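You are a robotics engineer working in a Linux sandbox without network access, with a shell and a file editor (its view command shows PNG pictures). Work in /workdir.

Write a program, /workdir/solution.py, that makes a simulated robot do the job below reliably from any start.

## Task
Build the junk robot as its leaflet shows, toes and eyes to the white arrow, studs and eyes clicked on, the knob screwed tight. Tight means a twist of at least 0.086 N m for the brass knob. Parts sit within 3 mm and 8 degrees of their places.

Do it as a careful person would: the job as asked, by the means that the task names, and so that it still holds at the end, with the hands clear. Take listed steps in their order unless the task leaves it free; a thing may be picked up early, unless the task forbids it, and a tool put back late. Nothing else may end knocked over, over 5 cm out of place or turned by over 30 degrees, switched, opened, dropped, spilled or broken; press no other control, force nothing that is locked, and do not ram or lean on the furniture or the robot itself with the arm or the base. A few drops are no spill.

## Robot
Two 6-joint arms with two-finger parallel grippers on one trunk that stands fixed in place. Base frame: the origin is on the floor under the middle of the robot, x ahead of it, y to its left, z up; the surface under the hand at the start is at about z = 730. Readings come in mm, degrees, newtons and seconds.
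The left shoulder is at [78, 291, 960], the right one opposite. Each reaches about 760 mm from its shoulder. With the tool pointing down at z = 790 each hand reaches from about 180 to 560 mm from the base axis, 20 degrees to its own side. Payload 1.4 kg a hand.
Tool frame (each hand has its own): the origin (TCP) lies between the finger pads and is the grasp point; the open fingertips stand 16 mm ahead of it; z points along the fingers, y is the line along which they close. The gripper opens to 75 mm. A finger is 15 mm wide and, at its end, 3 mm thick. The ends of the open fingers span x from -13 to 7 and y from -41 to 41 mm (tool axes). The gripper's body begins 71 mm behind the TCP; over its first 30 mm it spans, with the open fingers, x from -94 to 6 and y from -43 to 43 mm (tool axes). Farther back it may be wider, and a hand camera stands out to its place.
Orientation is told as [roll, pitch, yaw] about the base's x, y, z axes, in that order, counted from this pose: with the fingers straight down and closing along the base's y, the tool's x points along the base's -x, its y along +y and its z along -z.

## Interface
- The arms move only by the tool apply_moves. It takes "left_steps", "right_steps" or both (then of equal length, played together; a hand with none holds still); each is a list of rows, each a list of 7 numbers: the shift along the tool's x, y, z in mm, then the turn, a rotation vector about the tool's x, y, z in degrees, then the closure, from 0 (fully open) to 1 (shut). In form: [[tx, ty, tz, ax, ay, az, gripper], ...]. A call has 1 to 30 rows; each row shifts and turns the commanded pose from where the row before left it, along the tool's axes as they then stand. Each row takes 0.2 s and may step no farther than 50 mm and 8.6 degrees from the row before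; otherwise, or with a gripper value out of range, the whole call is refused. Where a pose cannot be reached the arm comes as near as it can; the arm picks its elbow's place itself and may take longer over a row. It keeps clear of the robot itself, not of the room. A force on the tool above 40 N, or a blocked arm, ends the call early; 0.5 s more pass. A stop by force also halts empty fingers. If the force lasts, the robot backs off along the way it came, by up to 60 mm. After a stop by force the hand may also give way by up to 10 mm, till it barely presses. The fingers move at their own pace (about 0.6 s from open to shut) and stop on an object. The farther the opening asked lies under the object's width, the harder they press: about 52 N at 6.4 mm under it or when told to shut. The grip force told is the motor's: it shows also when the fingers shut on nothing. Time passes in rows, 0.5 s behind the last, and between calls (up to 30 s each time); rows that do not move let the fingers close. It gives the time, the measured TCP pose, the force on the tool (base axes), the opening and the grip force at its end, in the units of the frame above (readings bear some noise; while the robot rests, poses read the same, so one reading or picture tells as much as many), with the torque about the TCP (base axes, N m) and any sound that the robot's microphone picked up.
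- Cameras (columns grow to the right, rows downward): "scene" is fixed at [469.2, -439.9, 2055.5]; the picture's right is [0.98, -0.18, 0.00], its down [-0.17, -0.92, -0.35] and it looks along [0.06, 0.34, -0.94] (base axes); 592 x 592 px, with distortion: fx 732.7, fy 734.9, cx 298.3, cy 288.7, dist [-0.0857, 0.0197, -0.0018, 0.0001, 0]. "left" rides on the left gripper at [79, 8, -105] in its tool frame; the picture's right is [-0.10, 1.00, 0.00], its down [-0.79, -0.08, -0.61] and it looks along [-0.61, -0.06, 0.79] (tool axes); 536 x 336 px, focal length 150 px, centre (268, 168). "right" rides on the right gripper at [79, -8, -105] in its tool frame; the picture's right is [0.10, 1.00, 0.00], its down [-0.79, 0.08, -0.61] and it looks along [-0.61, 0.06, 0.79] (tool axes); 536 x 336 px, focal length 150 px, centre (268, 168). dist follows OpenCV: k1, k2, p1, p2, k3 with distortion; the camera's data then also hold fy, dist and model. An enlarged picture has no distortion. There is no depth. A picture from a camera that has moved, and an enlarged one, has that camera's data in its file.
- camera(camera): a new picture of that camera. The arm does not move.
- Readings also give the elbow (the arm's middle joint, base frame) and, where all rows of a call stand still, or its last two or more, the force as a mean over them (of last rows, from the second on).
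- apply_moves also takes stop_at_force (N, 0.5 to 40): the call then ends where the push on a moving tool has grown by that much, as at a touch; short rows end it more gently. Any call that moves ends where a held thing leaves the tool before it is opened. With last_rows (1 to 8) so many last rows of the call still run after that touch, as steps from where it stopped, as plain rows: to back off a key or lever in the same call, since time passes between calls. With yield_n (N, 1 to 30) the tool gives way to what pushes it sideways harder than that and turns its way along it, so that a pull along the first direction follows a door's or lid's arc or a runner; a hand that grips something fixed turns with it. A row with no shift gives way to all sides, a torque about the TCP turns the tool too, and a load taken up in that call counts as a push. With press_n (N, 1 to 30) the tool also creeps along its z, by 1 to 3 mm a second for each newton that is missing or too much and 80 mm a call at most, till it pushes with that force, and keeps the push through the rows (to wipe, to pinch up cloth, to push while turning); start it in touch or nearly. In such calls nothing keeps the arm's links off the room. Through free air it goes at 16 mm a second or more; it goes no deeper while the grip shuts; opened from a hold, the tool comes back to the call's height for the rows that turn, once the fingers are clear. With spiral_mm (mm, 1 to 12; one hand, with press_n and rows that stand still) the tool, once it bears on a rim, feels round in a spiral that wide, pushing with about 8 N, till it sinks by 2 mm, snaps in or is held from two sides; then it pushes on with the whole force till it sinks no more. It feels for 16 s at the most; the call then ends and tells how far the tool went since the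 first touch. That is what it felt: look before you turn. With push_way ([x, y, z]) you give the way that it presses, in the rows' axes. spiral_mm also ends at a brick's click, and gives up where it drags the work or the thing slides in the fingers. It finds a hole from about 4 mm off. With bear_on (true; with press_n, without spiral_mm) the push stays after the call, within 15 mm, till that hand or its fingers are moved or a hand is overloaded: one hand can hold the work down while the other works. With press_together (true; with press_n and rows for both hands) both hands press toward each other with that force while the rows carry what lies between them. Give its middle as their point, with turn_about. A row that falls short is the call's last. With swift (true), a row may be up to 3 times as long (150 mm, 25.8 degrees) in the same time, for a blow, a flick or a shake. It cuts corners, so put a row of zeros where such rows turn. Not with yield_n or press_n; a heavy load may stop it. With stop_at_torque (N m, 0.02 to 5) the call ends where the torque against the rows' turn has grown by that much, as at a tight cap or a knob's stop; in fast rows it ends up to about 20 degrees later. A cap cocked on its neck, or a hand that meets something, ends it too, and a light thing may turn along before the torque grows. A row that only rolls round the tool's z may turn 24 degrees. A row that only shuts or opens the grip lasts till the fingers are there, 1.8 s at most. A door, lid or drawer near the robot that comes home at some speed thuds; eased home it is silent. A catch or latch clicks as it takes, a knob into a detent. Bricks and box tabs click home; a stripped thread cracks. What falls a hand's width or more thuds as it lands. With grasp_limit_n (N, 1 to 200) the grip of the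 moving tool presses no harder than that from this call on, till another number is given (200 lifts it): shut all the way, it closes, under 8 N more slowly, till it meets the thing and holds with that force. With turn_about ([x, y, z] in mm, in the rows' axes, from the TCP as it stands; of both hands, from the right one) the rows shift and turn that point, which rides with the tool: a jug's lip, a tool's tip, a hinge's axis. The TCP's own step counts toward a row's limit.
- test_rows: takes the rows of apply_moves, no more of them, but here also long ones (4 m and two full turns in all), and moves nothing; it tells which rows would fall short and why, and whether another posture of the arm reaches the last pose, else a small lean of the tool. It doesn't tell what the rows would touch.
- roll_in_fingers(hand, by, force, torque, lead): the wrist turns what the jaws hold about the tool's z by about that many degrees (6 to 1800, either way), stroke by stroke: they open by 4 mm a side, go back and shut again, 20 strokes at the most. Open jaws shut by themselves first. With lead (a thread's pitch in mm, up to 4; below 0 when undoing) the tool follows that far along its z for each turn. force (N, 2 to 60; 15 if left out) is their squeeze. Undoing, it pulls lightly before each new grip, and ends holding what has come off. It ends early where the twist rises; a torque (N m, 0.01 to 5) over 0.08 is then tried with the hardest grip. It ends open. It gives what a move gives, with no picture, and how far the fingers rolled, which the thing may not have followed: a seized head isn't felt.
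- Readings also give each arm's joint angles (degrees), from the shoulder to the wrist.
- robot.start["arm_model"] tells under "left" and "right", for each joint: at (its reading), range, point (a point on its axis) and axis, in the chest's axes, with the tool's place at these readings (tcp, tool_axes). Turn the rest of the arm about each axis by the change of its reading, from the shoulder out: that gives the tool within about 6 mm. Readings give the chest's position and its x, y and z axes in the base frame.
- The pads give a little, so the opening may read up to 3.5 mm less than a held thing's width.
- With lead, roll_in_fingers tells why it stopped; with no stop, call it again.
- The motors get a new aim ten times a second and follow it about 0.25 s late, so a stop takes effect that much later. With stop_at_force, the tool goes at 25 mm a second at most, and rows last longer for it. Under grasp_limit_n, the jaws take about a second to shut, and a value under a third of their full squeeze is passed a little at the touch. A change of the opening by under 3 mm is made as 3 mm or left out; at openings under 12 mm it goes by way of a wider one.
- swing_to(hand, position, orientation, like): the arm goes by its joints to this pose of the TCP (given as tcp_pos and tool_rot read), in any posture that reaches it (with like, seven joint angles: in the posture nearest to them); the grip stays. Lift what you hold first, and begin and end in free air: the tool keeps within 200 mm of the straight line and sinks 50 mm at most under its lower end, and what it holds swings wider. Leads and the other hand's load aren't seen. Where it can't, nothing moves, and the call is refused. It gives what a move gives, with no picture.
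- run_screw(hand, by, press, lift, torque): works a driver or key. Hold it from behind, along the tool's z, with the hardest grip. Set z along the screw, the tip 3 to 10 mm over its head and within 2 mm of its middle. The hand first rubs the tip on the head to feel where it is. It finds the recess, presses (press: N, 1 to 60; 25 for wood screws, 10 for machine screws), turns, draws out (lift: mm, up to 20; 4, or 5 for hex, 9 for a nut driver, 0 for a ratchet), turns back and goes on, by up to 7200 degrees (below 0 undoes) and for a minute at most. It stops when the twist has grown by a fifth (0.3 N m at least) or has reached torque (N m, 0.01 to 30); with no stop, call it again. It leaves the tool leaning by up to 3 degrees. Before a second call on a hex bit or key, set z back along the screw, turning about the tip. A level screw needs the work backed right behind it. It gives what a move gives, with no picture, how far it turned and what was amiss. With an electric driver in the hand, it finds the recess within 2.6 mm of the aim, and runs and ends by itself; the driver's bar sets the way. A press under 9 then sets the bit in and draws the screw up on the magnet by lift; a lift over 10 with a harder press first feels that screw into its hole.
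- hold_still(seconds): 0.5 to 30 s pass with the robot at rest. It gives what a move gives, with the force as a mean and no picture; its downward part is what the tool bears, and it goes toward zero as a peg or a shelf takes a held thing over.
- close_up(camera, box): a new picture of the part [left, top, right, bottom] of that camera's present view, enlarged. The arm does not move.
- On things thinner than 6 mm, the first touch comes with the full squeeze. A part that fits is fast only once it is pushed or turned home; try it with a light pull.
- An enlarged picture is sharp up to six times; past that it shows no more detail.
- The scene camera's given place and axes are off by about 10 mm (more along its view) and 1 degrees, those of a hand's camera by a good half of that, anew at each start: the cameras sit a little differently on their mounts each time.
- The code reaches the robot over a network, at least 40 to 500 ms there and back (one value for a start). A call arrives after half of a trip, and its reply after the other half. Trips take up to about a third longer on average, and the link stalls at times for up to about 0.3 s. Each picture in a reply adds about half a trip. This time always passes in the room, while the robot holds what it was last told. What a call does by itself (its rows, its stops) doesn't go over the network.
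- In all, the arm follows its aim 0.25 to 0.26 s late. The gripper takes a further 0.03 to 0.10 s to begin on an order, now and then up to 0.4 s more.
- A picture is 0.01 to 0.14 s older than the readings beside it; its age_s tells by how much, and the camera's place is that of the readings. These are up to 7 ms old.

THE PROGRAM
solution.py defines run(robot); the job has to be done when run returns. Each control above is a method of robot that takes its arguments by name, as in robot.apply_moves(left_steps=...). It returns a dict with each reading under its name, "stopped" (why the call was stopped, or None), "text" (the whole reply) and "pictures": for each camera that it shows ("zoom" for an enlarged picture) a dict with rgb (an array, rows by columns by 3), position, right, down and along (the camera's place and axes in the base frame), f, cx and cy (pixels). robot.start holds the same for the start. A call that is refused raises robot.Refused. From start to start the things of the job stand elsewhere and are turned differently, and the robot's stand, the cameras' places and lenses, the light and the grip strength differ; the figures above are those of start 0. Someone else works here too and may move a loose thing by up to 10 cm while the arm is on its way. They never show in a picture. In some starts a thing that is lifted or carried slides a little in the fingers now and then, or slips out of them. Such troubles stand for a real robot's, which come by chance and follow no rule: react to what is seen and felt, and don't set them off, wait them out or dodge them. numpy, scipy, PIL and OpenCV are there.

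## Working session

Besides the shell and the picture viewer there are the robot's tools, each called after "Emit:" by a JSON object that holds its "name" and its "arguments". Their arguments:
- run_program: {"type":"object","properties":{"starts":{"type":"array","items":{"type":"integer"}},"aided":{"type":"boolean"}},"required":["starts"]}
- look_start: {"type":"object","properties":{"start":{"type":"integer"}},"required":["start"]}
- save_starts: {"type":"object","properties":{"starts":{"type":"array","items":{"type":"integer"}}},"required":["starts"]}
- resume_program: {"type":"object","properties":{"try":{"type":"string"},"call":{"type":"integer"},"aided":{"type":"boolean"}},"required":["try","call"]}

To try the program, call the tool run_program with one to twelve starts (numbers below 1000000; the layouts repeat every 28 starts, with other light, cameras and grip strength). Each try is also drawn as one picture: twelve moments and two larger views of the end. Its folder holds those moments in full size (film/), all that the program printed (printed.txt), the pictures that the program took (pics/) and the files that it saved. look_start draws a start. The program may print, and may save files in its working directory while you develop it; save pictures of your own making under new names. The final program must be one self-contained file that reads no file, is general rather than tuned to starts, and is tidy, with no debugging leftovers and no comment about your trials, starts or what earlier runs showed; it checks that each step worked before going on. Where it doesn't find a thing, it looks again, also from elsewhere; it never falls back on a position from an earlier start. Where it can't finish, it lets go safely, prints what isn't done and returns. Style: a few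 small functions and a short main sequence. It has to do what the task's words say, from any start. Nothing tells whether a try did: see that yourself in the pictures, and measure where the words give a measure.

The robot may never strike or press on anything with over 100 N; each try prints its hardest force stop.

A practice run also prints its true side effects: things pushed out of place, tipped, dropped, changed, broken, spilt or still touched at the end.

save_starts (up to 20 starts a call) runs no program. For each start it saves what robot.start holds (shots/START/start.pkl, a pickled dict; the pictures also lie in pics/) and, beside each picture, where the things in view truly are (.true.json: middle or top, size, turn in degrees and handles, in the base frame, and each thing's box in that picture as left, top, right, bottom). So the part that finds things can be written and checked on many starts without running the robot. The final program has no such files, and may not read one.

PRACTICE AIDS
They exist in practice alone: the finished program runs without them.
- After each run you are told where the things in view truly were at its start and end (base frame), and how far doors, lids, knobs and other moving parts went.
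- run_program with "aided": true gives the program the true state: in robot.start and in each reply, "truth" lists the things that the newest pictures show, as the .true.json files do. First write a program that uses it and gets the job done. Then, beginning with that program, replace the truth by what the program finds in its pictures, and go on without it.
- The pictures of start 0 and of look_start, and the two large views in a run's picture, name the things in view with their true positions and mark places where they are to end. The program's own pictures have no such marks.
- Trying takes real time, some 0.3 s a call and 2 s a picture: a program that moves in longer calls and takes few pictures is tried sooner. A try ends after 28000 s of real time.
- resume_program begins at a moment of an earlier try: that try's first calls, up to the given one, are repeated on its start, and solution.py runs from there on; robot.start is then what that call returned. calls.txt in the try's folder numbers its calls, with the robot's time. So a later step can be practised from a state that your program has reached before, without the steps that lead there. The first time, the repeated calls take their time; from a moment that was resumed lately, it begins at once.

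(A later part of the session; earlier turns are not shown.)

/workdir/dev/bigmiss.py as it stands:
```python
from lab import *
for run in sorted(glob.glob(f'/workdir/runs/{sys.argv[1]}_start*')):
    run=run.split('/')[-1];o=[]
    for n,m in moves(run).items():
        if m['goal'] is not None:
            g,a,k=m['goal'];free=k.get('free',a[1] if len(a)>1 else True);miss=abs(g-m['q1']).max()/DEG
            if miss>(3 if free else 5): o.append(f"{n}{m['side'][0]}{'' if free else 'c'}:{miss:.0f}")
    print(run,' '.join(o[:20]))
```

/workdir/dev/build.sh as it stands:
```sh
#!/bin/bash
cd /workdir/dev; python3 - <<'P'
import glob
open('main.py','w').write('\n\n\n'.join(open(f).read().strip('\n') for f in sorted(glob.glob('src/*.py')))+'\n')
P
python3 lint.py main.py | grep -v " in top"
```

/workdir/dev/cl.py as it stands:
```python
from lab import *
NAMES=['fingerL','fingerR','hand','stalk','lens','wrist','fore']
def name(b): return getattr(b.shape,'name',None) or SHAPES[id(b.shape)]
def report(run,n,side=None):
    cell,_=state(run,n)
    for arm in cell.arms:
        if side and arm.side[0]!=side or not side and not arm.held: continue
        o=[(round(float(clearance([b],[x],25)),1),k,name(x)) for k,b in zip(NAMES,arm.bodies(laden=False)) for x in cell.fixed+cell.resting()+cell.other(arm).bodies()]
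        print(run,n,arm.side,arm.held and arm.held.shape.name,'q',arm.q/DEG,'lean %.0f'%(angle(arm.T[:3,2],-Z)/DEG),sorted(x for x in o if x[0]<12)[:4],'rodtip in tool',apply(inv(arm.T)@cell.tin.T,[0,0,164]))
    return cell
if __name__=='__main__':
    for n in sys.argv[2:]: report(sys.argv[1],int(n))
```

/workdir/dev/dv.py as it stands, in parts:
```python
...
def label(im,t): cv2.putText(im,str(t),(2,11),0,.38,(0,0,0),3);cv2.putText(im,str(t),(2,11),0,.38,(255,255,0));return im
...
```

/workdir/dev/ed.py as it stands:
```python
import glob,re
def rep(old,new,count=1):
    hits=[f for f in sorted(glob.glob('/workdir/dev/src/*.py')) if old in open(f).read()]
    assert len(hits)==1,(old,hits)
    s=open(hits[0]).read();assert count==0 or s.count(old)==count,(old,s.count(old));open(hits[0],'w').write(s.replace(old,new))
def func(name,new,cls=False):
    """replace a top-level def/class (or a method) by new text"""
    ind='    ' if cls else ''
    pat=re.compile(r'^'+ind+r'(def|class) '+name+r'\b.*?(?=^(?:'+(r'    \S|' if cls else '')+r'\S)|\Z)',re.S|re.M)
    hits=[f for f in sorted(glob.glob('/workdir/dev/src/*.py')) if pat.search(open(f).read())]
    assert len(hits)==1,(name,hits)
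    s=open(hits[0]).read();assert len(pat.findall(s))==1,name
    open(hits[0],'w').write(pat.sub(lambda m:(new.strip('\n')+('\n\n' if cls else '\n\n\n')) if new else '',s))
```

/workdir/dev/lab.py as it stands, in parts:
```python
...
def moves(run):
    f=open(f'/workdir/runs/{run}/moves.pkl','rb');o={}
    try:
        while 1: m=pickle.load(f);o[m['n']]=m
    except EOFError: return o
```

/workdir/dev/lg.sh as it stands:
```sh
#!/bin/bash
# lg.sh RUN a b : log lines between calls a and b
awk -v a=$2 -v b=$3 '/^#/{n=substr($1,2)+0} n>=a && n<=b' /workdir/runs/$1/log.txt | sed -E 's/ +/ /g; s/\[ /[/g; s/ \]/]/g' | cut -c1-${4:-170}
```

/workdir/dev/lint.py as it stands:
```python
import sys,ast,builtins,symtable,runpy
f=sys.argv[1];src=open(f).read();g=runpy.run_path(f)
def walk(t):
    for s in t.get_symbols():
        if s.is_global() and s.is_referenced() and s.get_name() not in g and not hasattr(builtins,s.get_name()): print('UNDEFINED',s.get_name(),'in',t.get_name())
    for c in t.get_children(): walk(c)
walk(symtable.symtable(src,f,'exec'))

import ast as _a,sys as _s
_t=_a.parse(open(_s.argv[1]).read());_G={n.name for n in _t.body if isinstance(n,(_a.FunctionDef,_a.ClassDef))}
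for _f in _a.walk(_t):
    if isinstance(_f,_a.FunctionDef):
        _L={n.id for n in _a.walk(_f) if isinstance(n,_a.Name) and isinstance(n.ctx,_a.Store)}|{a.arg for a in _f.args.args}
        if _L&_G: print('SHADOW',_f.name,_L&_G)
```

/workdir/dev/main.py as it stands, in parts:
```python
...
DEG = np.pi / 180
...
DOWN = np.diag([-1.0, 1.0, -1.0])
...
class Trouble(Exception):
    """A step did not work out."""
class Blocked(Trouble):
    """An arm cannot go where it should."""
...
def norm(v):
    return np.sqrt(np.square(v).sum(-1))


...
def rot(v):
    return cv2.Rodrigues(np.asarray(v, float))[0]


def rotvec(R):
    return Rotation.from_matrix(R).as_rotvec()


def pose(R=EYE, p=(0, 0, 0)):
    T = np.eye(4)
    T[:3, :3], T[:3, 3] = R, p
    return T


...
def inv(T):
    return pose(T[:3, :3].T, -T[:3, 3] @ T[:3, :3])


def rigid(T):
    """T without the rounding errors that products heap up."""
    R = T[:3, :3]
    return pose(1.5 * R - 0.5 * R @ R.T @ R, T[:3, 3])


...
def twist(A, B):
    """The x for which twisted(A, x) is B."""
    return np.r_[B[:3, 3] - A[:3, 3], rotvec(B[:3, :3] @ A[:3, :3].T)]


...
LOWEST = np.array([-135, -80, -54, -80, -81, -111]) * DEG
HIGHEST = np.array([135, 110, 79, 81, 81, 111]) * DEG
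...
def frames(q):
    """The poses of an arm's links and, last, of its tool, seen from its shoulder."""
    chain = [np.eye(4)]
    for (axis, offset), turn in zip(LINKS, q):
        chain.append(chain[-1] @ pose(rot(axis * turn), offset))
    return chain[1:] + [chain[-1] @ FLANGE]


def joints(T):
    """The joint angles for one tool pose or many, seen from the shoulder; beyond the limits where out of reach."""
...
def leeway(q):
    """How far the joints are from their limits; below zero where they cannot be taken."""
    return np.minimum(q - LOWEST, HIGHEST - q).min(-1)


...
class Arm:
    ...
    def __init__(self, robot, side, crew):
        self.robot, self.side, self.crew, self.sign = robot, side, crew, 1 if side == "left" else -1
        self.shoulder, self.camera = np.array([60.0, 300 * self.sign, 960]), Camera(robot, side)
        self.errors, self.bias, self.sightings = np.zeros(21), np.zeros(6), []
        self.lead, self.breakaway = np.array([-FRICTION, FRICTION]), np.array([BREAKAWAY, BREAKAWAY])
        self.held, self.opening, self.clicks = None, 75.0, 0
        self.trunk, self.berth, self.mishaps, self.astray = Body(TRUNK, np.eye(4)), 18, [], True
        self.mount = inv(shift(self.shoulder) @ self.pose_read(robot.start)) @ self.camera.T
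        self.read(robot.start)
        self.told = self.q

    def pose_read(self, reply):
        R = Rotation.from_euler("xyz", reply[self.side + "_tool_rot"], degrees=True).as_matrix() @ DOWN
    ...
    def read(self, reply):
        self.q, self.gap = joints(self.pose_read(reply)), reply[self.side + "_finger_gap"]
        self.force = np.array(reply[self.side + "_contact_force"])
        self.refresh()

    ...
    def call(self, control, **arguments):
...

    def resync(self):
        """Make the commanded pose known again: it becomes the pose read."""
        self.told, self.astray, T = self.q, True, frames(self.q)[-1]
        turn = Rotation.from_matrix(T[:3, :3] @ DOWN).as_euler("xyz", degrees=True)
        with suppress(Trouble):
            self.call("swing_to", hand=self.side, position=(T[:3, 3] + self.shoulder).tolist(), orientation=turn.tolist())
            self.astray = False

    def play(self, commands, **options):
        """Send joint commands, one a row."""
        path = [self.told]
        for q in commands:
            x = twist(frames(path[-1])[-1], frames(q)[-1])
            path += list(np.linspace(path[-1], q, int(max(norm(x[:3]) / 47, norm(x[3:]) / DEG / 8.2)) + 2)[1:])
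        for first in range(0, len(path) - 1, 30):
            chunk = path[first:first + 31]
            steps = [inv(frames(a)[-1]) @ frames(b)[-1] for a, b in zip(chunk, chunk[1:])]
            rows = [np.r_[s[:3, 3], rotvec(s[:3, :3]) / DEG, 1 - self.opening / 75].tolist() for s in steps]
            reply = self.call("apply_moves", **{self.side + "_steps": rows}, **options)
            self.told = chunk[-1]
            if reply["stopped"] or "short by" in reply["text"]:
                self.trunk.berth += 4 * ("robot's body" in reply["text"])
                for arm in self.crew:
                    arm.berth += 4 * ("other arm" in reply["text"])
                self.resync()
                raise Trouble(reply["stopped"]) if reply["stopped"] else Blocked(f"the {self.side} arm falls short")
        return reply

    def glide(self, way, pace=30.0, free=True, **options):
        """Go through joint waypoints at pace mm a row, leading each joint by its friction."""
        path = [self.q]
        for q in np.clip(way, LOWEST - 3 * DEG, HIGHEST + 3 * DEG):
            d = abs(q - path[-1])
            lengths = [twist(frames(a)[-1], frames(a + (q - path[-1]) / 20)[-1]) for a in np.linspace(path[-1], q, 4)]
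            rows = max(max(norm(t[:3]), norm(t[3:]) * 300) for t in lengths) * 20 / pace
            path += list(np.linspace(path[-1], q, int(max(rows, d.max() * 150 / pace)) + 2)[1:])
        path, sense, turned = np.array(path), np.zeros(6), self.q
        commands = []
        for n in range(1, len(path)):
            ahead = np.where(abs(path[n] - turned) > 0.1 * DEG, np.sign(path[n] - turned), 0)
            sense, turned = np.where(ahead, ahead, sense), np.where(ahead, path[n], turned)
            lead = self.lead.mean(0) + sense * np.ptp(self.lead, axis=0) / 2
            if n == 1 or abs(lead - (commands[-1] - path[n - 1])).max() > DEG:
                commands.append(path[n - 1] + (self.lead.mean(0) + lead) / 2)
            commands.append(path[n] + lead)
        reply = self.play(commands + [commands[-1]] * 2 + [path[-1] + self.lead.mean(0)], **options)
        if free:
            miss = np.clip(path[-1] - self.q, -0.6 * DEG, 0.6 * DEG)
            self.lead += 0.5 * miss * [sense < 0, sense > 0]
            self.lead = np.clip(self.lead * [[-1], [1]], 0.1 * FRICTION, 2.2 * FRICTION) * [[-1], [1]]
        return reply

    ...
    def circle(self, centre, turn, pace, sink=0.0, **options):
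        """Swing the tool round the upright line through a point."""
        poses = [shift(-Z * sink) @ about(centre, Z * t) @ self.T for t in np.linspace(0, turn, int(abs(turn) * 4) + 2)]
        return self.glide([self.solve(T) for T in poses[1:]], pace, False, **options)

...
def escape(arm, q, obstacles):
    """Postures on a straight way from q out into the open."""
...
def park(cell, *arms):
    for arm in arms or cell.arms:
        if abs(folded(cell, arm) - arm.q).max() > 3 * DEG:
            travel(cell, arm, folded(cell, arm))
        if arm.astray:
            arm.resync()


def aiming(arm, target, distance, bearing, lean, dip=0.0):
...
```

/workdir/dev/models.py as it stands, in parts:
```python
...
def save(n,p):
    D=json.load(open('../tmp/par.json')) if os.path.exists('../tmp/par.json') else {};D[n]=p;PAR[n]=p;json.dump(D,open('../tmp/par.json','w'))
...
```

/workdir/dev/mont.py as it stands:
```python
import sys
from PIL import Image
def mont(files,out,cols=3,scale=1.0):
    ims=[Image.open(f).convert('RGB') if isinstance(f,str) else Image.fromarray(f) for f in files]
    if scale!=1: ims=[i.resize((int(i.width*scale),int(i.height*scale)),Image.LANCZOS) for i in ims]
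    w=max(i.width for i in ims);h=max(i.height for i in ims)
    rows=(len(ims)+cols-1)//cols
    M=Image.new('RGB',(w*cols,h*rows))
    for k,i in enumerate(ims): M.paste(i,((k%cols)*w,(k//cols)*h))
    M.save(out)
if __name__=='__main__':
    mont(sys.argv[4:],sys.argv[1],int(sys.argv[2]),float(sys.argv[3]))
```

```bash
cd /workdir/dev
bash lg.sh 030_start18 1190 1266 110 | grep -v trim; echo;  bash lg.sh 030_start17 1816 1935 110 | grep -v trim
```

```text
#1190 seat 0.6 [-0.29 -0.32 0.33] [0.03 0.1 0.07]
#1190 == ckpt clock 1883 cpu 189 real 2697
#1190 ==== seat 14 eye
#1190 plan 1.21
#1190 take eye left lean 22.5 [330.15 -7.53 747.45]
#1195 sees 0.56 0.84 [-0.33 -0.13 0. -0. -0. 1.03]
#1197 sees 0.55 0.86 [0.35 0.39 -0. -0. -0. 0.29]
#1200 gap 17.7 19 [-1. 1.3 0.2]
#1202 hold 0.55 [-1.09 -0.23 1.41 0.34 0.13 0.09]
#1202 mounting 0.82 0
#1208 hold 0.6 [-0.32 -0.1 0.52 0.3 -0.38 0.04]
#1212 work 0.45 [1.68 -2.5 11.05] [-0.74 0.6 0.] [0.3 -2.5 0.1]
#1227 work 0.49 [2.45 -0.8 7.9] [-3.17 2.56 1.51] [-0.5 1.2 -0.5]
#1230 work 0.47 [1.71 -1.05 12.79] [-0.57 0.47 0.5] [0. 0.2 -0.2]
#1234 work 0.48 [2.44 -0.25 12.93] [-0.56 0.45 0.41] [-1.1 0.6 -0.8]
#1237 work 0.5 [-2.38 3.52 0.26] [0.72 -0.53 -0.27] [-0.9 3.5 -1.]
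#1240 work 0.51 [-0.87 4.76 10.16] [0.9 -0.63 -1.95] [-0.5 1.2 0.1]
#1250 work 0.51 [1.27 1.07 10.52] [0.53 -0.37 -1.81] [-0.9 3.5 0.]
#1253 work 0.51 [0.76 0.02 10.4] [0.1 -0.07 -2.08] [-0.4 1.5 0.1]
#1256 work 0.49 [-2.76 4.98 0.44] [0.92 -0.52 -5.1] [-0.3 3.8 -0.9]
#1259 work 0.52 [-2.98 8.49 12.2] [1.36 -0.71 -8.56] [-0.1 0.5 0.8]
#1262 work 0.51 [29.96 -23.09 29.52] [-7.59 3.82 -2.4] [-0.2 -1.3 0.3]
#1265 work 0.52 [16.7 -30.24 21.25] [-6.02 3.12 0.69] [0.1 0.4 -0.5]

#1816 hold 0.54 [0.49 0.01 -0.17 -0.01 -0.1 -0.02]
#1816 mounting 0.55 0
#1816 !! Trying again: no place from which to watch
#1816 !! GAVE UP red cog
#1816 == ckpt clock 3149 cpu 218 real 3852
#1816 ==== seat 10 spring arm
#1820 hold 0.53 [0.01 -0. -0.03 0.06 -0.02 0.04]
#1821 laid [1.09 -0.58 -0.27 0.03 -0.11 -0.18] [-0.1 0. 1.]
#1824 sees 0.58 0.87 [0.11 0.44 -0. 0. -0. -0.08]
#1835 best turn 0.82 0.0
#1835 plan 1.9
#1835 take spring arm right lean 45.0 [590.5 8.97 748.1]
#1840 sees 0.68 0.8 [-0.54 -0.06 0. -0. -0. 0.13]
#1842 sees 0.67 0.8 [0.06 0.01 -0. -0. 0. 0.05]
#1845 gap 16.6 17.4 [0.3 -0.1 -0.6]
#1847 hold 0.61 [0.1 -0.04 -0.43 -0.53 0.54 -1.02]
#1847 mounting 1.47 0
#1855 hold 0.6 [-0.66 -0.11 0.73 0.2 0.47 -0.41]
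#1859 work 0.57 [-3. -1.9 11.81] [-0.13 -0.27 -1.33] [-0.8 -1.5 -0.1]
#1869 work 0.56 [-5.86 3.35 8.68] [-0.42 -0.86 -2.28] [-2.3 -4.5 0.2]
#1877 work 0.58 [-4.15 9.9 8.11] [-0.47 -0.98 -2.4] [-1.4 -2.3 -0.5]
#1880 work 0.55 [-3.37 -11.77 11.91] [-0.3 -0.63 -0.39] [3.1 4.7 -2.2]
#1883 work 0.55 [-4.03 0.91 10.35] [-0.5 -1.05 -1.08] [-1.8 -3.8 -0.4]
#1892 work 0.55 [-3.43 6.21 8.66] [-0.76 -1.59 -1.61] [-3.4 -4.9 0.3]
#1895 work 0.55 [-9.5 7.53 8.04] [-0.83 -1.74 -1.83] [-2.9 -6.1 0.5]
#1898 work 0.38 [-6.07 6.48 -1.2] [-2.1 -4.41 -3.71] [0.7 6.2 0.4]
#1901 work 0.5 [0.89 -20.3 8.44] [-2.08 -4.36 -2.74] [-2. -2.4 -0.2]
#1904 work 0.55 [3.82 -28.75 18.07] [0.24 0.51 0.78] [-0.6 -0.3 -0.7]
#1907 work 0.59 [28.47 -64.11 17.07] [0.21 0.44 -0.48] [0.3 2.5 10.5]
#1911 work 0.52 [69.5 -65.32 14.47] [-0.8 -1.64 -1.42] [-1.2 -1.5 12.9]
#1914 work 0.59 [78.26 -64.32 0.81] [-1.27 -2.58 -1.56] [0.4 3.8 6.8]
#1917 work 0.57 [80.39 -61.72 1.8] [-1.59 -3.25 -1.59] [1.2 -0.4 6.6]
#1922 hold 0.48 [2.69 -0.1 -2.76 6.11 15.26 6.12]
#1922 work 0.54 [137.08 -63.34 13.] [-8.75 -18.09 0.92] [1.7 3.5 11.5]
#1927 hold 0.33 [2.18 -0.12 -3.27 -0.63 37.59 1.13]
#1927 work 0.39 [181.26 -101.74 13.39] [-15.47 -32.25 13.35] [0.8 -3.6 6.9]
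#1929 !! Trying again: stopped in row 10 (right hand): the force on the tool passed its limit at 40 N (the rea
#1930 !! Trying again: no free place for the spring arm
#1933 gone spice tin [378.72 196.19 760.1]
#1933 gone brass knob [347.81 82.41 753.05]
#1934 hold 0.23 [0.09 -0.31 0.48 -1.75 -0.03 -2.69]
#1935 laid [-6.63 -4.04 -15.21 -0.53 1.3 0.69] [1. 2.1 -1.2]
```

```bash
cd /workdir/dev; cat > t_.py <<'P'
from lab import *
for run,a,b in (('030_start17',1852,1912),('030_start18',1206,1258)):
  M=moves(run)
  for n in range(a,b):
    if n in M and (M[n]['by']!='nudge' or n%4==0):
        m=M[n];print(n,m['side'][0],m['by'],(m['q1']/DEG).round(1),(m['goal'][0]/DEG).round(1) if m['goal'] else '')
P
python3 t_.py
```

```text
1852 r glide [ 60.6  67.1 -31.9   4.1 -42.2 -90.8] [ 60.6  66.3 -31.4   3.4 -42.7 -90.9]
1853 r glide [ 59.9  68.8 -35.1   4.1 -42.2 -91.6] [ 59.9  68.4 -34.6   4.  -42.2 -91.5]
1854 l glide [  0.2  46.3 -32.5  48.5 -53.   65.1] [  0.5  46.7 -33.1  49.4 -53.5  65.2]
1860 r nudge [ 59.9  68.7 -35.5   4.2 -42.2 -91.5] 
1864 r nudge [ 59.8  68.8 -38.2   8.  -41.5 -91.6] 
1872 r nudge [ 59.8  73.  -45.2  15.4 -43.5 -91.5] 
1878 r glide [ 59.8  72.9 -45.6  18.1 -41.6 -92.6] [ 59.9  70.8 -43.3  16.8 -41.2 -92.9]
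1884 r nudge [ 59.8  72.5 -46.8  19.3 -42.2 -92.6] 
1888 r nudge [ 59.9  74.  -51.5  24.2 -43.  -92.7] 
1896 r glide [ 58.9  79.4 -62.4  30.2 -43.4 -92.7] [ 58.4  77.7 -59.   27.7 -43.5 -92.7]
1899 r glide [ 60.   80.  -59.8  31.6 -43.4 -92.8] [ 60.2  79.4 -62.4  30.2 -43.4 -92.7]
1902 r glide [ 59.6  78.7 -60.7  38.6 -37.5 -92.3] [ 59.4  76.4 -60.5  36.8 -37.5 -92.3]
1905 r glide [ 59.7  82.7 -62.8  46.1 -38.6 -91. ] [ 59.2  86.2 -82.1  52.4 -38.3 -92.2]
1909 r glide [ 59.6  82.8 -64.1  60.6 -40.6 -91. ] [ 59.4  86.4 -83.8  62.7 -38.7 -92.1]
1206 l glide [-55.9  51.4 -13.7  68.2  69.6  43.3] [-56.1  51.4 -12.8  67.   70.7  43.4]
1207 l glide [-54.6  51.4 -12.3  64.1  70.2  45.9] [-54.9  50.6 -10.6  62.2  71.   47.1]
1216 l nudge [-54.6  51.5 -13.5  66.1  69.8  45.2] 
1220 l nudge [-54.5  51.5 -14.2  66.7  69.   45. ] 
1224 l nudge [-53.9  51.5 -15.3  68.2  67.1  45.1] 
1228 l glide [-54.8  52.9 -15.2  68.5  70.3  43. ] [-54.9  52.8 -14.5  67.7  71.   43.7]
1232 l nudge [-54.8  53.  -15.2  68.3  70.6  42.9] 
1235 l glide [-52.6  53.1 -15.9  69.6  70.6  42.4] [-52.4  53.  -15.2  68.3  70.6  42.9]
1238 l glide [-54.2  52.9 -16.2  70.2  70.6  42.5] [-54.4  53.1 -15.9  69.6  70.6  42.4]
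1244 l nudge [-54.1  54.1 -16.6  70.5  71.5  41.8] 
1248 l nudge [-54.1  54.  -17.3  70.7  70.7  41.8] 
1254 l glide [-52.2  54.2 -18.5  72.3  70.3  41.5] [-52.1  54.1 -17.6  71.2  70.3  41.8]
1257 l glide [-54.   54.1 -19.1  73.2  70.3  41.7] [-53.9  54.2 -18.5  72.3  70.3  41.5]
```

```bash
cd /workdir/dev; cat > t_.py <<'P'
from lab import *
for run,side in (('030_start17','right'),('030_start18','left'),('030_start21','left')):
  M=moves(run);last=-999;print(run)
  for n,m in M.items():
    if m['side']==side and n>last+200: last=n;print(' ',n,(m['lead'].mean(0)/DEG).round(1),(np.ptp(m['lead'],axis=0)/2/DEG).round(1))
P
python3 t_.py; grep -c swing_to ../runs/030_start17/calls.txt; grep -A3 -m2 swing_to ../runs/030_start17/calls.txt | cut -c1-250; grep -c REFUSED ../runs/030_start*/log.txt
```

```text
030_start17
  7 [0. 0. 0. 0. 0. 0.] [0.4 1.4 1.1 1.  0.9 0.8]
  208 [-0.  -0.1 -0.  -0.2  0.1 -0. ] [0.5 1.8 0.8 1.1 1.  0.8]
  426 [ 0.  -0.1 -0.4  0.1  0.1  0.1] [0.1 1.5 0.9 1.  1.3 0.9]
  654 [ 0.   0.2 -0.5  0.1  0.1  0.1] [0.  1.3 1.  0.8 1.3 1.2]
  876 [ 0.   0.6 -0.6 -0.2 -0.1 -0. ] [0.  0.8 0.8 1.  0.9 0.6]
  1143 [-0.   0.7 -0.6 -0.2  0.2 -0.1] [0.1 0.9 0.8 1.  1.1 0.9]
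  1350 [ 0.   0.7 -0.5  0.1  0.1 -0.3] [0.  0.9 0.9 0.6 1.2 1.2]
  1837 [-0.2 -0.2  0.2 -0.4  0.2 -0.2] [0.2 1.2 0.6 1.1 0.6 0.5]
  2038 [ 0.1 -0.2 -0.5  0.2 -0.2  0.2] [0.6 1.8 1.1 1.1 1.  0.7]
  2254 [-0.  -0.2 -0.3  0.1 -0.3  0. ] [0.6 1.2 0.7 1.4 1.  0.5]
  2465 [ 0.  -0.  -0.5  0.3 -0.   0.3] [0.5 1.8 1.2 1.  1.1 0.9]
  2797 [ 0.   0.2 -0.9  0.3 -0.   0.2] [0.4 1.7 1.3 1.1 1.  0.6]
  3013 [-0.2  0.  -0.7  0.2 -0.   0.1] [0.4 1.4 1.3 1.4 0.9 0.7]
030_start18
  2 [0. 0. 0. 0. 0. 0.] [0.4 1.4 1.1 1.  0.9 0.8]
  203 [-0.1 -0.5 -0.1 -0.2  0.1  0.1] [0.3 1.3 0.7 1.1 0.9 1. ]
  405 [ 0.2 -0.2 -0.3  0.   0.2  0.4] [0.3 1.6 0.6 0.8 0.6 0.8]
  606 [ 0.2 -0.3 -0.7  0.7 -0.1  0.3] [0.3 1.6 0.9 1.2 0.8 0.8]
  807 [ 0.1 -0.3 -0.3  0.2 -0.   0.2] [0.3 1.3 1.3 1.1 1.  0.9]
  1029 [ 0.1 -0.5 -0.3  0.4  0.2  0.6] [0.3 1.  0.9 1.  1.4 1. ]
  1231 [ 0.3 -0.8  0.4 -0.5  0.3  0.8] [0.5 1.4 1.1 1.2 1.3 0.9]
  1435 [-0.1 -0.4 -0.2 -0.   0.3 -0. ] [0.5 0.9 1.  1.3 0.9 0.8]
  1636 [-0.   0.  -0.7  0.3  0.5 -0.4] [0.4 1.6 1.  0.9 1.  0.9]
030_start21
  2 [0. 0. 0. 0. 0. 0.] [0.4 1.4 1.1 1.  0.9 0.8]
  248 [-0.1  0.1  0.1 -0.4  0.  -0. ] [0.5 1.3 1.1 0.9 0.9 0.9]
  451 [-0.1 -0.1 -0.5  0.  -0.  -0.1] [0.6 1.5 1.1 0.9 0.7 0.8]
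  653 [-0.3 -0.2 -0.4  0.4  0.1 -0.1] [0.5 1.1 0.9 0.7 1.1 0.7]
  864 [-0.4  0.3 -0.5  0.2  0.  -0.3] [0.5 1.1 1.1 0.9 1.  0.8]
  1065 [-0.2  0.1 -0.5  0.1  0.1 -0.2] [0.4 1.7 1.  0.8 0.9 0.7]
  1267 [-0.2  0.2 -0.7  0.1 -0.2 -0.1] [0.4 1.5 1.4 1.  0.5 0.7]
  1468 [-0.2  0.5 -0.5 -0.3  0.3 -0.1] [0.6 1.5 1.2 1.  0.8 0.9]
  1671 [ 0.  -0.1 -0.5  0.  -0.  -0.1] [0.6 1.5 1.  0.8 1.  0.8]
4
1 1.1 s swing_to
2 2.5 s apply_moves
3 2.8 s close_up
4 4.2 s apply_moves
--
6 6.0 s swing_to
7 7.4 s apply_moves
8 7.7 s close_up
9 9.3 s apply_moves
../runs/030_start14/log.txt:0
../runs/030_start15/log.txt:0
../runs/030_start16/log.txt:0
../runs/030_start17/log.txt:0
../runs/030_start18/log.txt:0
../runs/030_start19/log.txt:0
../runs/030_start20/log.txt:0
../runs/030_start21/log.txt:0
../runs/030_start22/log.txt:0
../runs/030_start23/log.txt:0
```

```bash
cd /workdir/dev; cat plot.py | head -30; cat > t_.py <<'P'
from lab import *
ims=[]
for run,side in (('030_start17','right'),('030_start18','left'),('030_start21','left'),('030_start19','right')):
  M=moves(run);N=max(M)
  for j in (1,2,3):
    im=np.full((110,1200,3),255,np.uint8)
    for d in (-2,-1,0,1,2): cv2.line(im,(0,55-d*16),(1200,55-d*16),(200,200,200) if d else (0,0,0))
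    for n,m in M.items():
        if m['side']==side and m['by'] in('glide','nudge'):
            d=(m['q1']-m['cmd'][-1])[j]/DEG;cv2.circle(im,(int(n*1200/N),int(np.clip(55-d*16,0,109))),1,(255,0,0) if m['by']=='glide' else (0,0,255),-1)
    ims.append(label(im,f'{run} {side} j{j+1} N={N}'))
Image.fromarray(np.vstack(ims)).save('../tmp/a.png')
P
python3 t_.py
```

```text
import numpy as np, cv2
COL=[(200,0,0),(0,140,0),(0,0,220),(200,140,0),(160,0,160),(0,150,150),(0,0,0)]
def plot(series,title='',w=420,h=260,dots=True,lines=True):
    im=np.full((h,w,3),255,np.uint8)
    X=np.concatenate([np.asarray(s[0],float) for s in series]);Y=np.concatenate([np.asarray(s[1],float) for s in series])
    x0,x1,y0,y1=X.min(),X.max()+1e-9,Y.min(),Y.max()+1e-9
    f=lambda x,y:(int(40+(x-x0)/(x1-x0)*(w-50)),int(h-20-(y-y0)/(y1-y0)*(h-40)))
    for t in np.linspace(y0,y1,5):
        cv2.line(im,f(x0,t),f(x1,t),(225,225,225));cv2.putText(im,'%.3g'%t,(0,f(x0,t)[1]+4),0,.35,(0,0,0))
    for t in np.linspace(x0,x1,5): cv2.putText(im,'%.3g'%t,(f(t,y0)[0]-14,h-4),0,.35,(0,0,0))
    for k,(x,y) in enumerate(series):
        P=[f(a,b) for a,b in zip(x,y)]
        if lines:
            for a,b in zip(P,P[1:]): cv2.line(im,a,b,COL[k%7],1,cv2.LINE_AA)
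        if dots:
            for a in P: cv2.circle(im,a,2,COL[k%7],-1)
    cv2.putText(im,title,(45,12),0,.45,(0,0,0))
    return im
```

View /workdir/tmp/a.png

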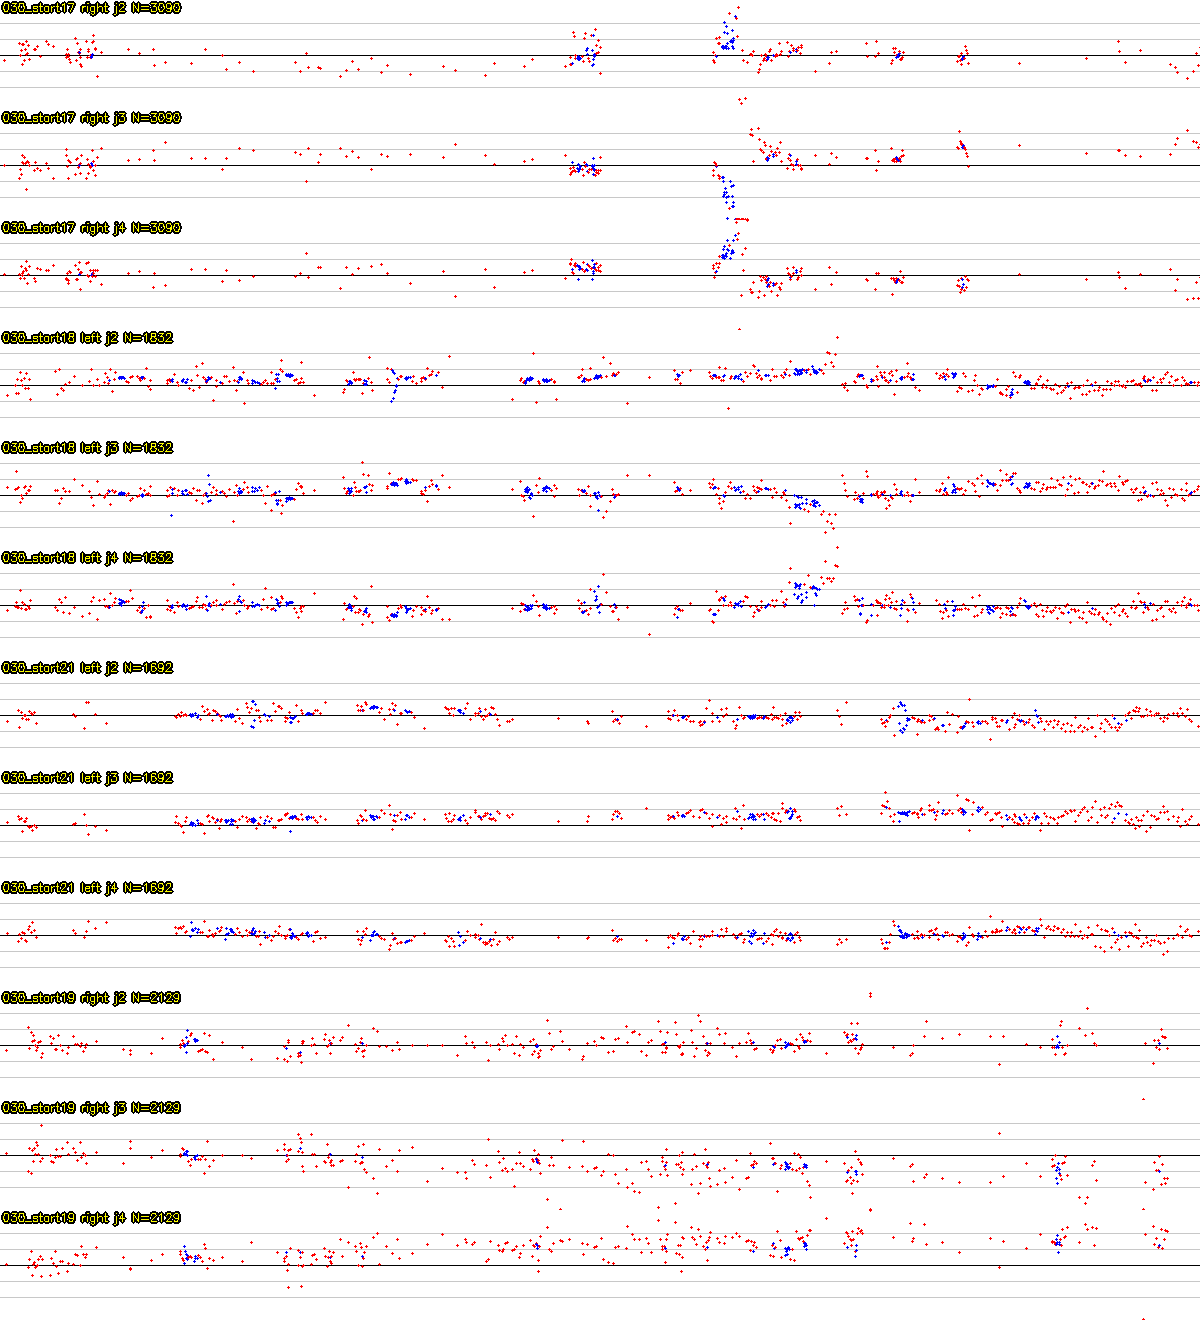

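```bash
cd /workdir/dev; cat > t_.py <<'P'
from lab import *
for run,side in (('030_start17','right'),('030_start18','left'),('030_start21','left'),('030_start19','right')):
  M=moves(run);P=None;obs=[];pred={d:[] for d in (1,2,3)}
  for n,m in M.items():
    if m['side']!=side: continue
    if P is None: P={d:frames(m['told'])[-1] for d in pred}
    elif abs(m['told']-last).max()>1e-9: break
    path=[m['told']]
    for q in m['cmd']:
        x=twist(frames(path[-1])[-1],frames(q)[-1]);path+=list(np.linspace(path[-1],q,int(max(norm(x[:3])/47,norm(x[3:])/DEG/8.2))+2)[1:])
    F=[frames(q)[-1] for q in path]
    for a,b in zip(F,F[1:]):
        s=inv(a)@b;r=np.r_[s[:3,3],rotvec(s[:3,:3])/DEG]
        for d in P: rr=r.round(d);P[d]=P[d]@pose(rot(rr[3:]*DEG),rr[:3])
    last=path[-1];obs.append(m['q1']-last)
    for d in P: pred[d].append(joints(P[d])-last)
  obs=np.array(obs)/DEG;ok=abs(obs).max(1)<3
  print(run,n,'rms',np.sqrt((obs[ok]**2).mean(0)))
  for d in P: p=np.array(pred[d])/DEG;print('  ',d,np.sqrt(((obs-p)[ok]**2).mean(0)),np.sqrt((p[ok]**2).mean(0)))
P
python3 t_.py
```

```text
030_start17 1930 rms [0.28 0.69 0.81 0.67 0.28 0.33]
   1 [0.88 1.47 2.5  2.76 1.19 1.01] [1.06 1.32 2.43 2.43 1.24 1.08]
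   2 [0.26 0.56 0.44 0.49 0.25 0.22] [0.2  0.3  0.73 0.43 0.19 0.24]
   3 [0.28 0.69 0.8  0.69 0.28 0.33] [0.01 0.01 0.02 0.02 0.01 0.01]
030_start18 1283 rms [0.3  0.61 0.54 0.56 0.33 0.5 ]
   1 [0.79 1.7  2.88 4.11 1.56 1.24] [0.94 1.47 2.9  4.02 1.5  0.92]
   2 [0.31 0.49 0.59 0.5  0.3  0.42] [0.06 0.22 0.35 0.31 0.1  0.13]
   3 [0.3  0.63 0.55 0.57 0.33 0.51] [0.01 0.02 0.02 0.02 0.01 0.01]
030_start21 1586 rms [0.24 0.48 0.63 0.34 0.29 0.26]
   1 [1.08 2.59 3.71 3.89 1.26 2.13] [1.24 2.34 3.25 3.91 1.33 2.16]
   2 [0.19 0.42 0.61 0.35 0.28 0.28] [0.11 0.14 0.19 0.19 0.12 0.17]
   3 [0.24 0.48 0.64 0.34 0.3  0.25] [0.01 0.02 0.02 0.03 0.02 0.02]
030_start19 2129 rms [0.34 0.5  0.95 1.23 0.48 0.36]
   1 [4.11 4.08 6.03 4.07 3.58 3.9 ] [3.88 3.97 5.92 4.04 3.32 3.8 ]
   2 [0.26 0.47 0.64 0.66 0.36 0.32] [0.23 0.25 0.63 0.69 0.26 0.18]
   3 [0.33 0.5  0.93 1.22 0.48 0.35] [0.02 0.03 0.04 0.02 0.02 0.01]
```

```bash
cd /workdir/dev; cat > e_.py <<'P'
from ed import *
rep('''        self.told = self.q

    def pose_read''','''        self.told, self.aim = self.q, frames(self.q)[-1]

    def pose_read''')
func('resync','''
    def resync(self):
        """Make the commanded pose known again: it becomes the pose read."""
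        self.told, self.aim = self.q, frames(self.q)[-1]
        turn = Rotation.from_matrix(self.aim[:3, :3] @ DOWN).as_euler("xyz", degrees=True)
        with suppress(Trouble):
            self.call("swing_to", hand=self.side, position=(self.aim[:3, 3] + self.shoulder).tolist(), orientation=turn.tolist())

    def row(self, q):
        """The row that takes the commanded pose to a posture. Rows count to two decimals only."""
        step = inv(self.aim) @ frames(q)[-1]
        row = np.r_[step[:3, 3], rotvec(step[:3, :3]) / DEG].round(2)
        self.told, self.aim = q, rigid(self.aim @ pose(rot(row[3:] * DEG), row[:3]))
        return [*row.tolist(), 1 - self.opening / 75]
''',cls=True)
rep('''        for first in range(0, len(path) - 1, 30):
            chunk = path[first:first + 31]
            steps = [inv(frames(a)[-1]) @ frames(b)[-1] for a, b in zip(chunk, chunk[1:])]
            rows = [np.r_[s[:3, 3], rotvec(s[:3, :3]) / DEG, 1 - self.opening / 75].tolist() for s in steps]
            reply = self.call("apply_moves", **{self.side + "_steps": rows}, **options)
            self.told = chunk[-1]
''','''        for first in range(1, len(path), 30):
            reply = self.call("apply_moves", **{self.side + "_steps": [self.row(q) for q in path[first:first + 30]]}, **options)
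''')
rep('''                self.resync()
                raise Trouble(reply''','''                self.astray = True
                self.resync()
                raise Trouble(reply''')
rep('''        if arm.astray:
            arm.resync()
''','''        if arm.astray:
            arm.astray = False
            arm.resync()
''')
rep("18, [], True","18, [], False")
rep('''        path = [self.q]
        for q in np.clip(way, LOWEST - 3 * DEG, HIGHEST + 3 * DEG):
''','''        if leeway(np.array(way)).min() < min(leeway(self.q), 0) - 5 * DEG:
            raise Blocked(f"the {self.side} arm would pass its limits")
        path = [self.q]
        for q in np.clip(way, LOWEST - 3 * DEG, HIGHEST + 3 * DEG):
''')
rep('''        if free:
            miss = np.clip(path[-1] - self.q, -0.6 * DEG, 0.6 * DEG)
''','''        if abs(path[-1] - self.q).max() > (5 if free else 14) * DEG:
            self.play([self.q] * 2)
            raise Trouble(f"the {self.side} arm has met something")
        if free:
            miss = np.clip(path[-1] - self.q, -0.6 * DEG, 0.6 * DEG)
''')
P
python3 e_.py; bash build.sh; python3 bigmiss.py 030; bash lg.sh 030_start19 1497 1780 120 | grep -v trim | grep -v " tried" | tail -42
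```

```text
030_start14 1455lc:34 1461lc:31
030_start15 1054r:18 1114r:3 1131r:7 1134r:14 1145r:10 1187r:7 1425r:4
030_start16 
030_start17 1905r:19 1909r:20 1919r:24 1924r:25 1930r:38 1932r:3 3029l:76
030_start18 1260l:15 1263l:13 1266l:9 1275l:9 1278l:31 1283l:251 1726lc:50 1802lc:47 1823lc:128
030_start19 995r:3 1544r:7 1545r:6 1622l:12 1623l:14 1657l:5 1659lc:6 2028r:12
030_start20 2059lc:49 2072lc:49
030_start21 1586lc:36 1653lc:10 1659lc:37
030_start22 
030_start23 162l:108 2322lc:26
#1625 !! Trying again: the spice tin does not lie as expected
#1638 found shoulder stud 0.36 [584.59 -137.73 747.95] 0.0 False
#1645 examined shoulder stud 0.56 [588.99 -136.55 736.45] [4.4 1.18 -11.5]
#1652 examined spice tin 0.71 [324.09 42.87 759.76] [-2.38 -1.79 -0.34]
#1652 marks [62.66 -9.1 -10.85 9.96]
#1652 plan 0.58
#1652 take spice tin left lean 22.5 [324.09 42.87 760.1]
#1655 turned iron stand [3.97 -7.04 0. -0. 0. -20.03]
#1656 sees 0.72 0.91 [0.93 -0.24 -0. -0. 0. 0.35]
#1656 marks [50.9 0. 0. -19.15]
#1658 sees 0.73 0.92 [0.05 0.69 -0. -0. 0. -0.15]
#1658 marks [51.39 0. 0. -14.04]
#1666 gap 0.0 50 [-0.3 0.2 0.7]
#1666 !! Trying again: the spice tin is not between the fingers
#1683 plan 0.88
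#1683 take spice tin left lean 30.0 [325.07 43.32 760.1]
#1688 sees 0.73 0.85 [-0.98 0.27 0. -0. 0. 0.2]
#1688 marks [48.8 0. 0. 7.57]
#1690 sees 0.73 0.87 [0.09 -0.2 0. 0. 0. -0.08]
#1690 marks [52.62 0. 0. 6.46]
#1699 gap 60.8 61 [1.4 -0.9 0.2]
#1701 hold 0.72 [0.19 0.15 0.02 -0.15 0.28 -0.02]
#1701 mounting 0.1 0
#1708 hold 0.71 [-0.1 -0. 0.18 0.06 -0.09 0.11]
#1709 turned iron stand [5.53 5.26 -0. -0. 0. 20.77]
#1712 work 0.5 [10.35 -2.35 13.11] [0.21 0.21 -0.] [-1.4 1.4 -2.]
#1715 work 0.49 [-0.57 -2.23 11.99] [-0.08 0.07 -0.] [-2.5 1.4 -3.4]
#1722 work 0.5 [1.02 -0.37 11.04] [-0.73 0.05 0.] [0.5 -0.2 -1.1]
#1725 work 0.49 [0.63 -0.5 11.09] [-0.64 -0.03 0.] [2.1 -1.4 1.1]
#1728 work 0.49 [-0.11 -0.44 11.17] [-0.53 -0.11 0.] [1.3 -1.6 0.8]
#1731 work 0.47 [0.27 -0.19 -6.7] [0.67 1.99 -0.] [1.7 -1.3 1.5]
#1734 work 0.47 [-0.97 -2.48 -27.59] [-0.18 0.36 -0.] [-0.6 -0.4 -0.9]
#1737 work 0.5 [-0.02 -0.04 -83.46] [-0.42 0.1 0.] [-0.8 1. -2.3]
#1738 SOUND heard: thud
#1745 seat 0.02 [-0.02 -0.19 -3.4] [1.24 0.27 -16.65]
#1750 seat 0.02 [0.01 0.06 73.19] [-0.21 -0.08 -7.38]
#1754 seat 0.02 [-0.07 0. 75.64] [-0.37 -0.83 -4.73]
#1768 marks [5. -26.74 -24.67 0.]
#1768 found spice tin 0.67 [649.25 125. 766.53] 90.02 False
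#1776 examined spice tin 0.71 [650.97 129.51 754.81] [1.72 4.51 -11.72]
#1776 marks [51.12 -13.54 -12.93 4.35]
#1776 !! Trying again: the spice tin does not show on its peg
```

```bash
cd /workdir/dev; bash lg.sh 030_start19 1497 1626 110 | grep -v trim | grep -v " tried" | grep -v "sees\|hold\|gap"; python3 sweep.py 030_start19 1546 1535 1547 | grep -v nudge | cut -c1-210;  python3 sweep.py 030_start19 1618 1619 1624 | grep -v nudge | cut -c1-210; o=../runs/030_start19/ov; python3 mont.py ../tmp/a.png 1 1 $o/1618_seat.jpg $o/1731_work.jpg $o/1737_work.jpg
```

```text
#1497 seat 0.53 [0.11 -0.25 1.17] [0.53 -1.27 0.36]
#1497 == ckpt clock 2817 cpu 329 real 2836
#1497 ==== seat 11 spring arm
#1497 best turn 1.03 -30.0
#1497 turn stand right -30.0 -30.0
#1509 plan 2.64
#1509 take spring arm right lean 37.5 [629.12 9.75 748.1]
#1527 laid [-4.47 -3.22 0.88 -0.48 0.57 -0.14] [-0.8 -0.7 -0.9]
#1530 plan 1.13
#1530 take spring arm left lean 37.5 [458.53 -78.49 748.1]
#1542 mounting 0.87 0
#1553 work 0.62 [-1.23 -2.89 9.21] [-0.21 0.15 -0.97] [-0.5 1.4 -0.7]
#1560 work 0.62 [0.15 0.06 8.7] [0.48 -0.36 -1.1] [0.9 -1.2 -0.3]
#1563 work 0.61 [-0.33 -0.33 -6.93] [0.43 -0.32 1.12] [1.6 -1.1 -0.4]
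#1566 work 0.57 [0.09 -0.81 -19.98] [0.41 -0.3 -0.54] [0.2 -0.9 -0.7]
#1573 seat 0.49 [0. -0.37 0.63] [0.02 -0.04 1.36]
#1573 == ckpt clock 2960 cpu 341 real 3013
#1573 ==== seat 12 collar cog
#1573 best turn 0.56 0.0
#1573 plan 0.47
#1573 take collar cog left lean 37.5 [342.23 171.71 748.1]
#1585 mounting 0.13 0
#1593 work 0.58 [1.86 0.75 14.06] [-0.12 -0.2 -0.] [-0.9 0.6 -1.2]
#1598 work 0.59 [1.18 -1.17 13.42] [0.29 0. 0.] [-0.1 -1. -0.6]
#1602 work 0.59 [0.29 -1.18 13.56] [0.44 -0.09 0.] [0.4 -1.8 0.2]
#1605 work 0.58 [-0.07 -0.1 -5.88] [1.89 2.22 0.] [0.1 -0.7 0.3]
#1608 work 0.56 [-0.34 -0.27 -26.61] [-0.22 0.22 -0.] [0.7 0.1 -0.2]
#1611 work 0.57 [-0.42 -0.56 -93.04] [0.32 0.37 0.] [-2.1 0.5 -1.5]
#1618 seat 0.47 [-0.23 -0.22 0.1] [-0.02 -0.09 -2.63]
#1618 == ckpt clock 3025 cpu 347 real 3106
#1618 ==== seat 13 spice tin
#1618 plan 0.24
#1618 take spice tin left lean 30.0 [326.47 44.66 760.1]
#1622 SOUND heard: thud
#1625 !! Trying again: the spice tin does not lie as expected
1537 l glide 6 None [-51.  48.   2.   6.  15. -19.] miss 1 [-0.6 -0.1 -0.4] [((-6.0, 4), ('fingerL', 'BOARD')), ((-5.8, 4), ('fingerR', 'BOARD')), ((6.0, 4), ('fingerL', 'TABLE'))]
1539 l glide 4 None [-51.  49.   1.   5.  15. -19.] miss 0 [ 0.4 -1.2  0.2] [((-0.4, 2), ('fingerR', 'BOARD')), ((-0.0, 2), ('fingerL', 'BOARD')), ((11.6, 2), ('fingerR', 'TABLE'))]
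1540 l grip 3 None [-51.  49.   1.   5.  15. -19.]  [ 0.3 -0.4  0.4] [((3.2, 0), ('fingerL', 'BOARD')), ((3.3, 0), ('fingerR', 'BOARD'))]
1541 l glide 7 spring arm [-51.  46.   0.   9.  15. -19.] miss 0 [-0.6 -1.  -0.9] [((0.0, 0), ('load', 'BOARD')), ((3.3, 0), ('fingerL', 'BOARD')), ((3.4, 0), ('fingerR', 'BOARD'))]
1544 r glide 42 None [ 17.  51. -56.  84.  41. -70.] miss 7 [1.7 0.4 0.9] []
1545 r glide 6 None [ 18.  52. -56.  83.  41. -68.] miss 6 [-2.4 -0.3 -1.2] []
1546 l glide 7 spring arm [-52.  42.   7.   7.  15. -20.] miss 1 [ 1.2 -0.4  0.2] []
1547 l glide 29 spring arm [-61.  54. -15.  66.  55.  48.] miss 1 [-0.4 -1.9 -0.3] []
1619 r glide 5 None [ 54.   9.  51. -49. -21.   4.] miss 1 [-0.1  0.  -0.6] []
1621 r glide 33 None [-73. -25.  24.  71.  -1.   1.] miss 2 [ 0.3 -0.2 -0.4] []
1622 l glide 17 None [-44.  14.  33.  -5.   8.   6.] miss 12 [ 3.6  5.  12. ] [((8.4, 15), ('fingerR', 'spice tin')), ((9.0, 15), ('fingerL', 'spice tin')), ((10.8, 7), ('fingerL', 'tea tin'))]
1623 l glide 17 None [-44.  15.  36. -12.   8.   6.] miss 14 [ 1.7  6.5 16.7] [((-1.6, 15), ('fingerL', 'spice tin')), ((1.2, 15), ('fingerR', 'spice tin'))]
```

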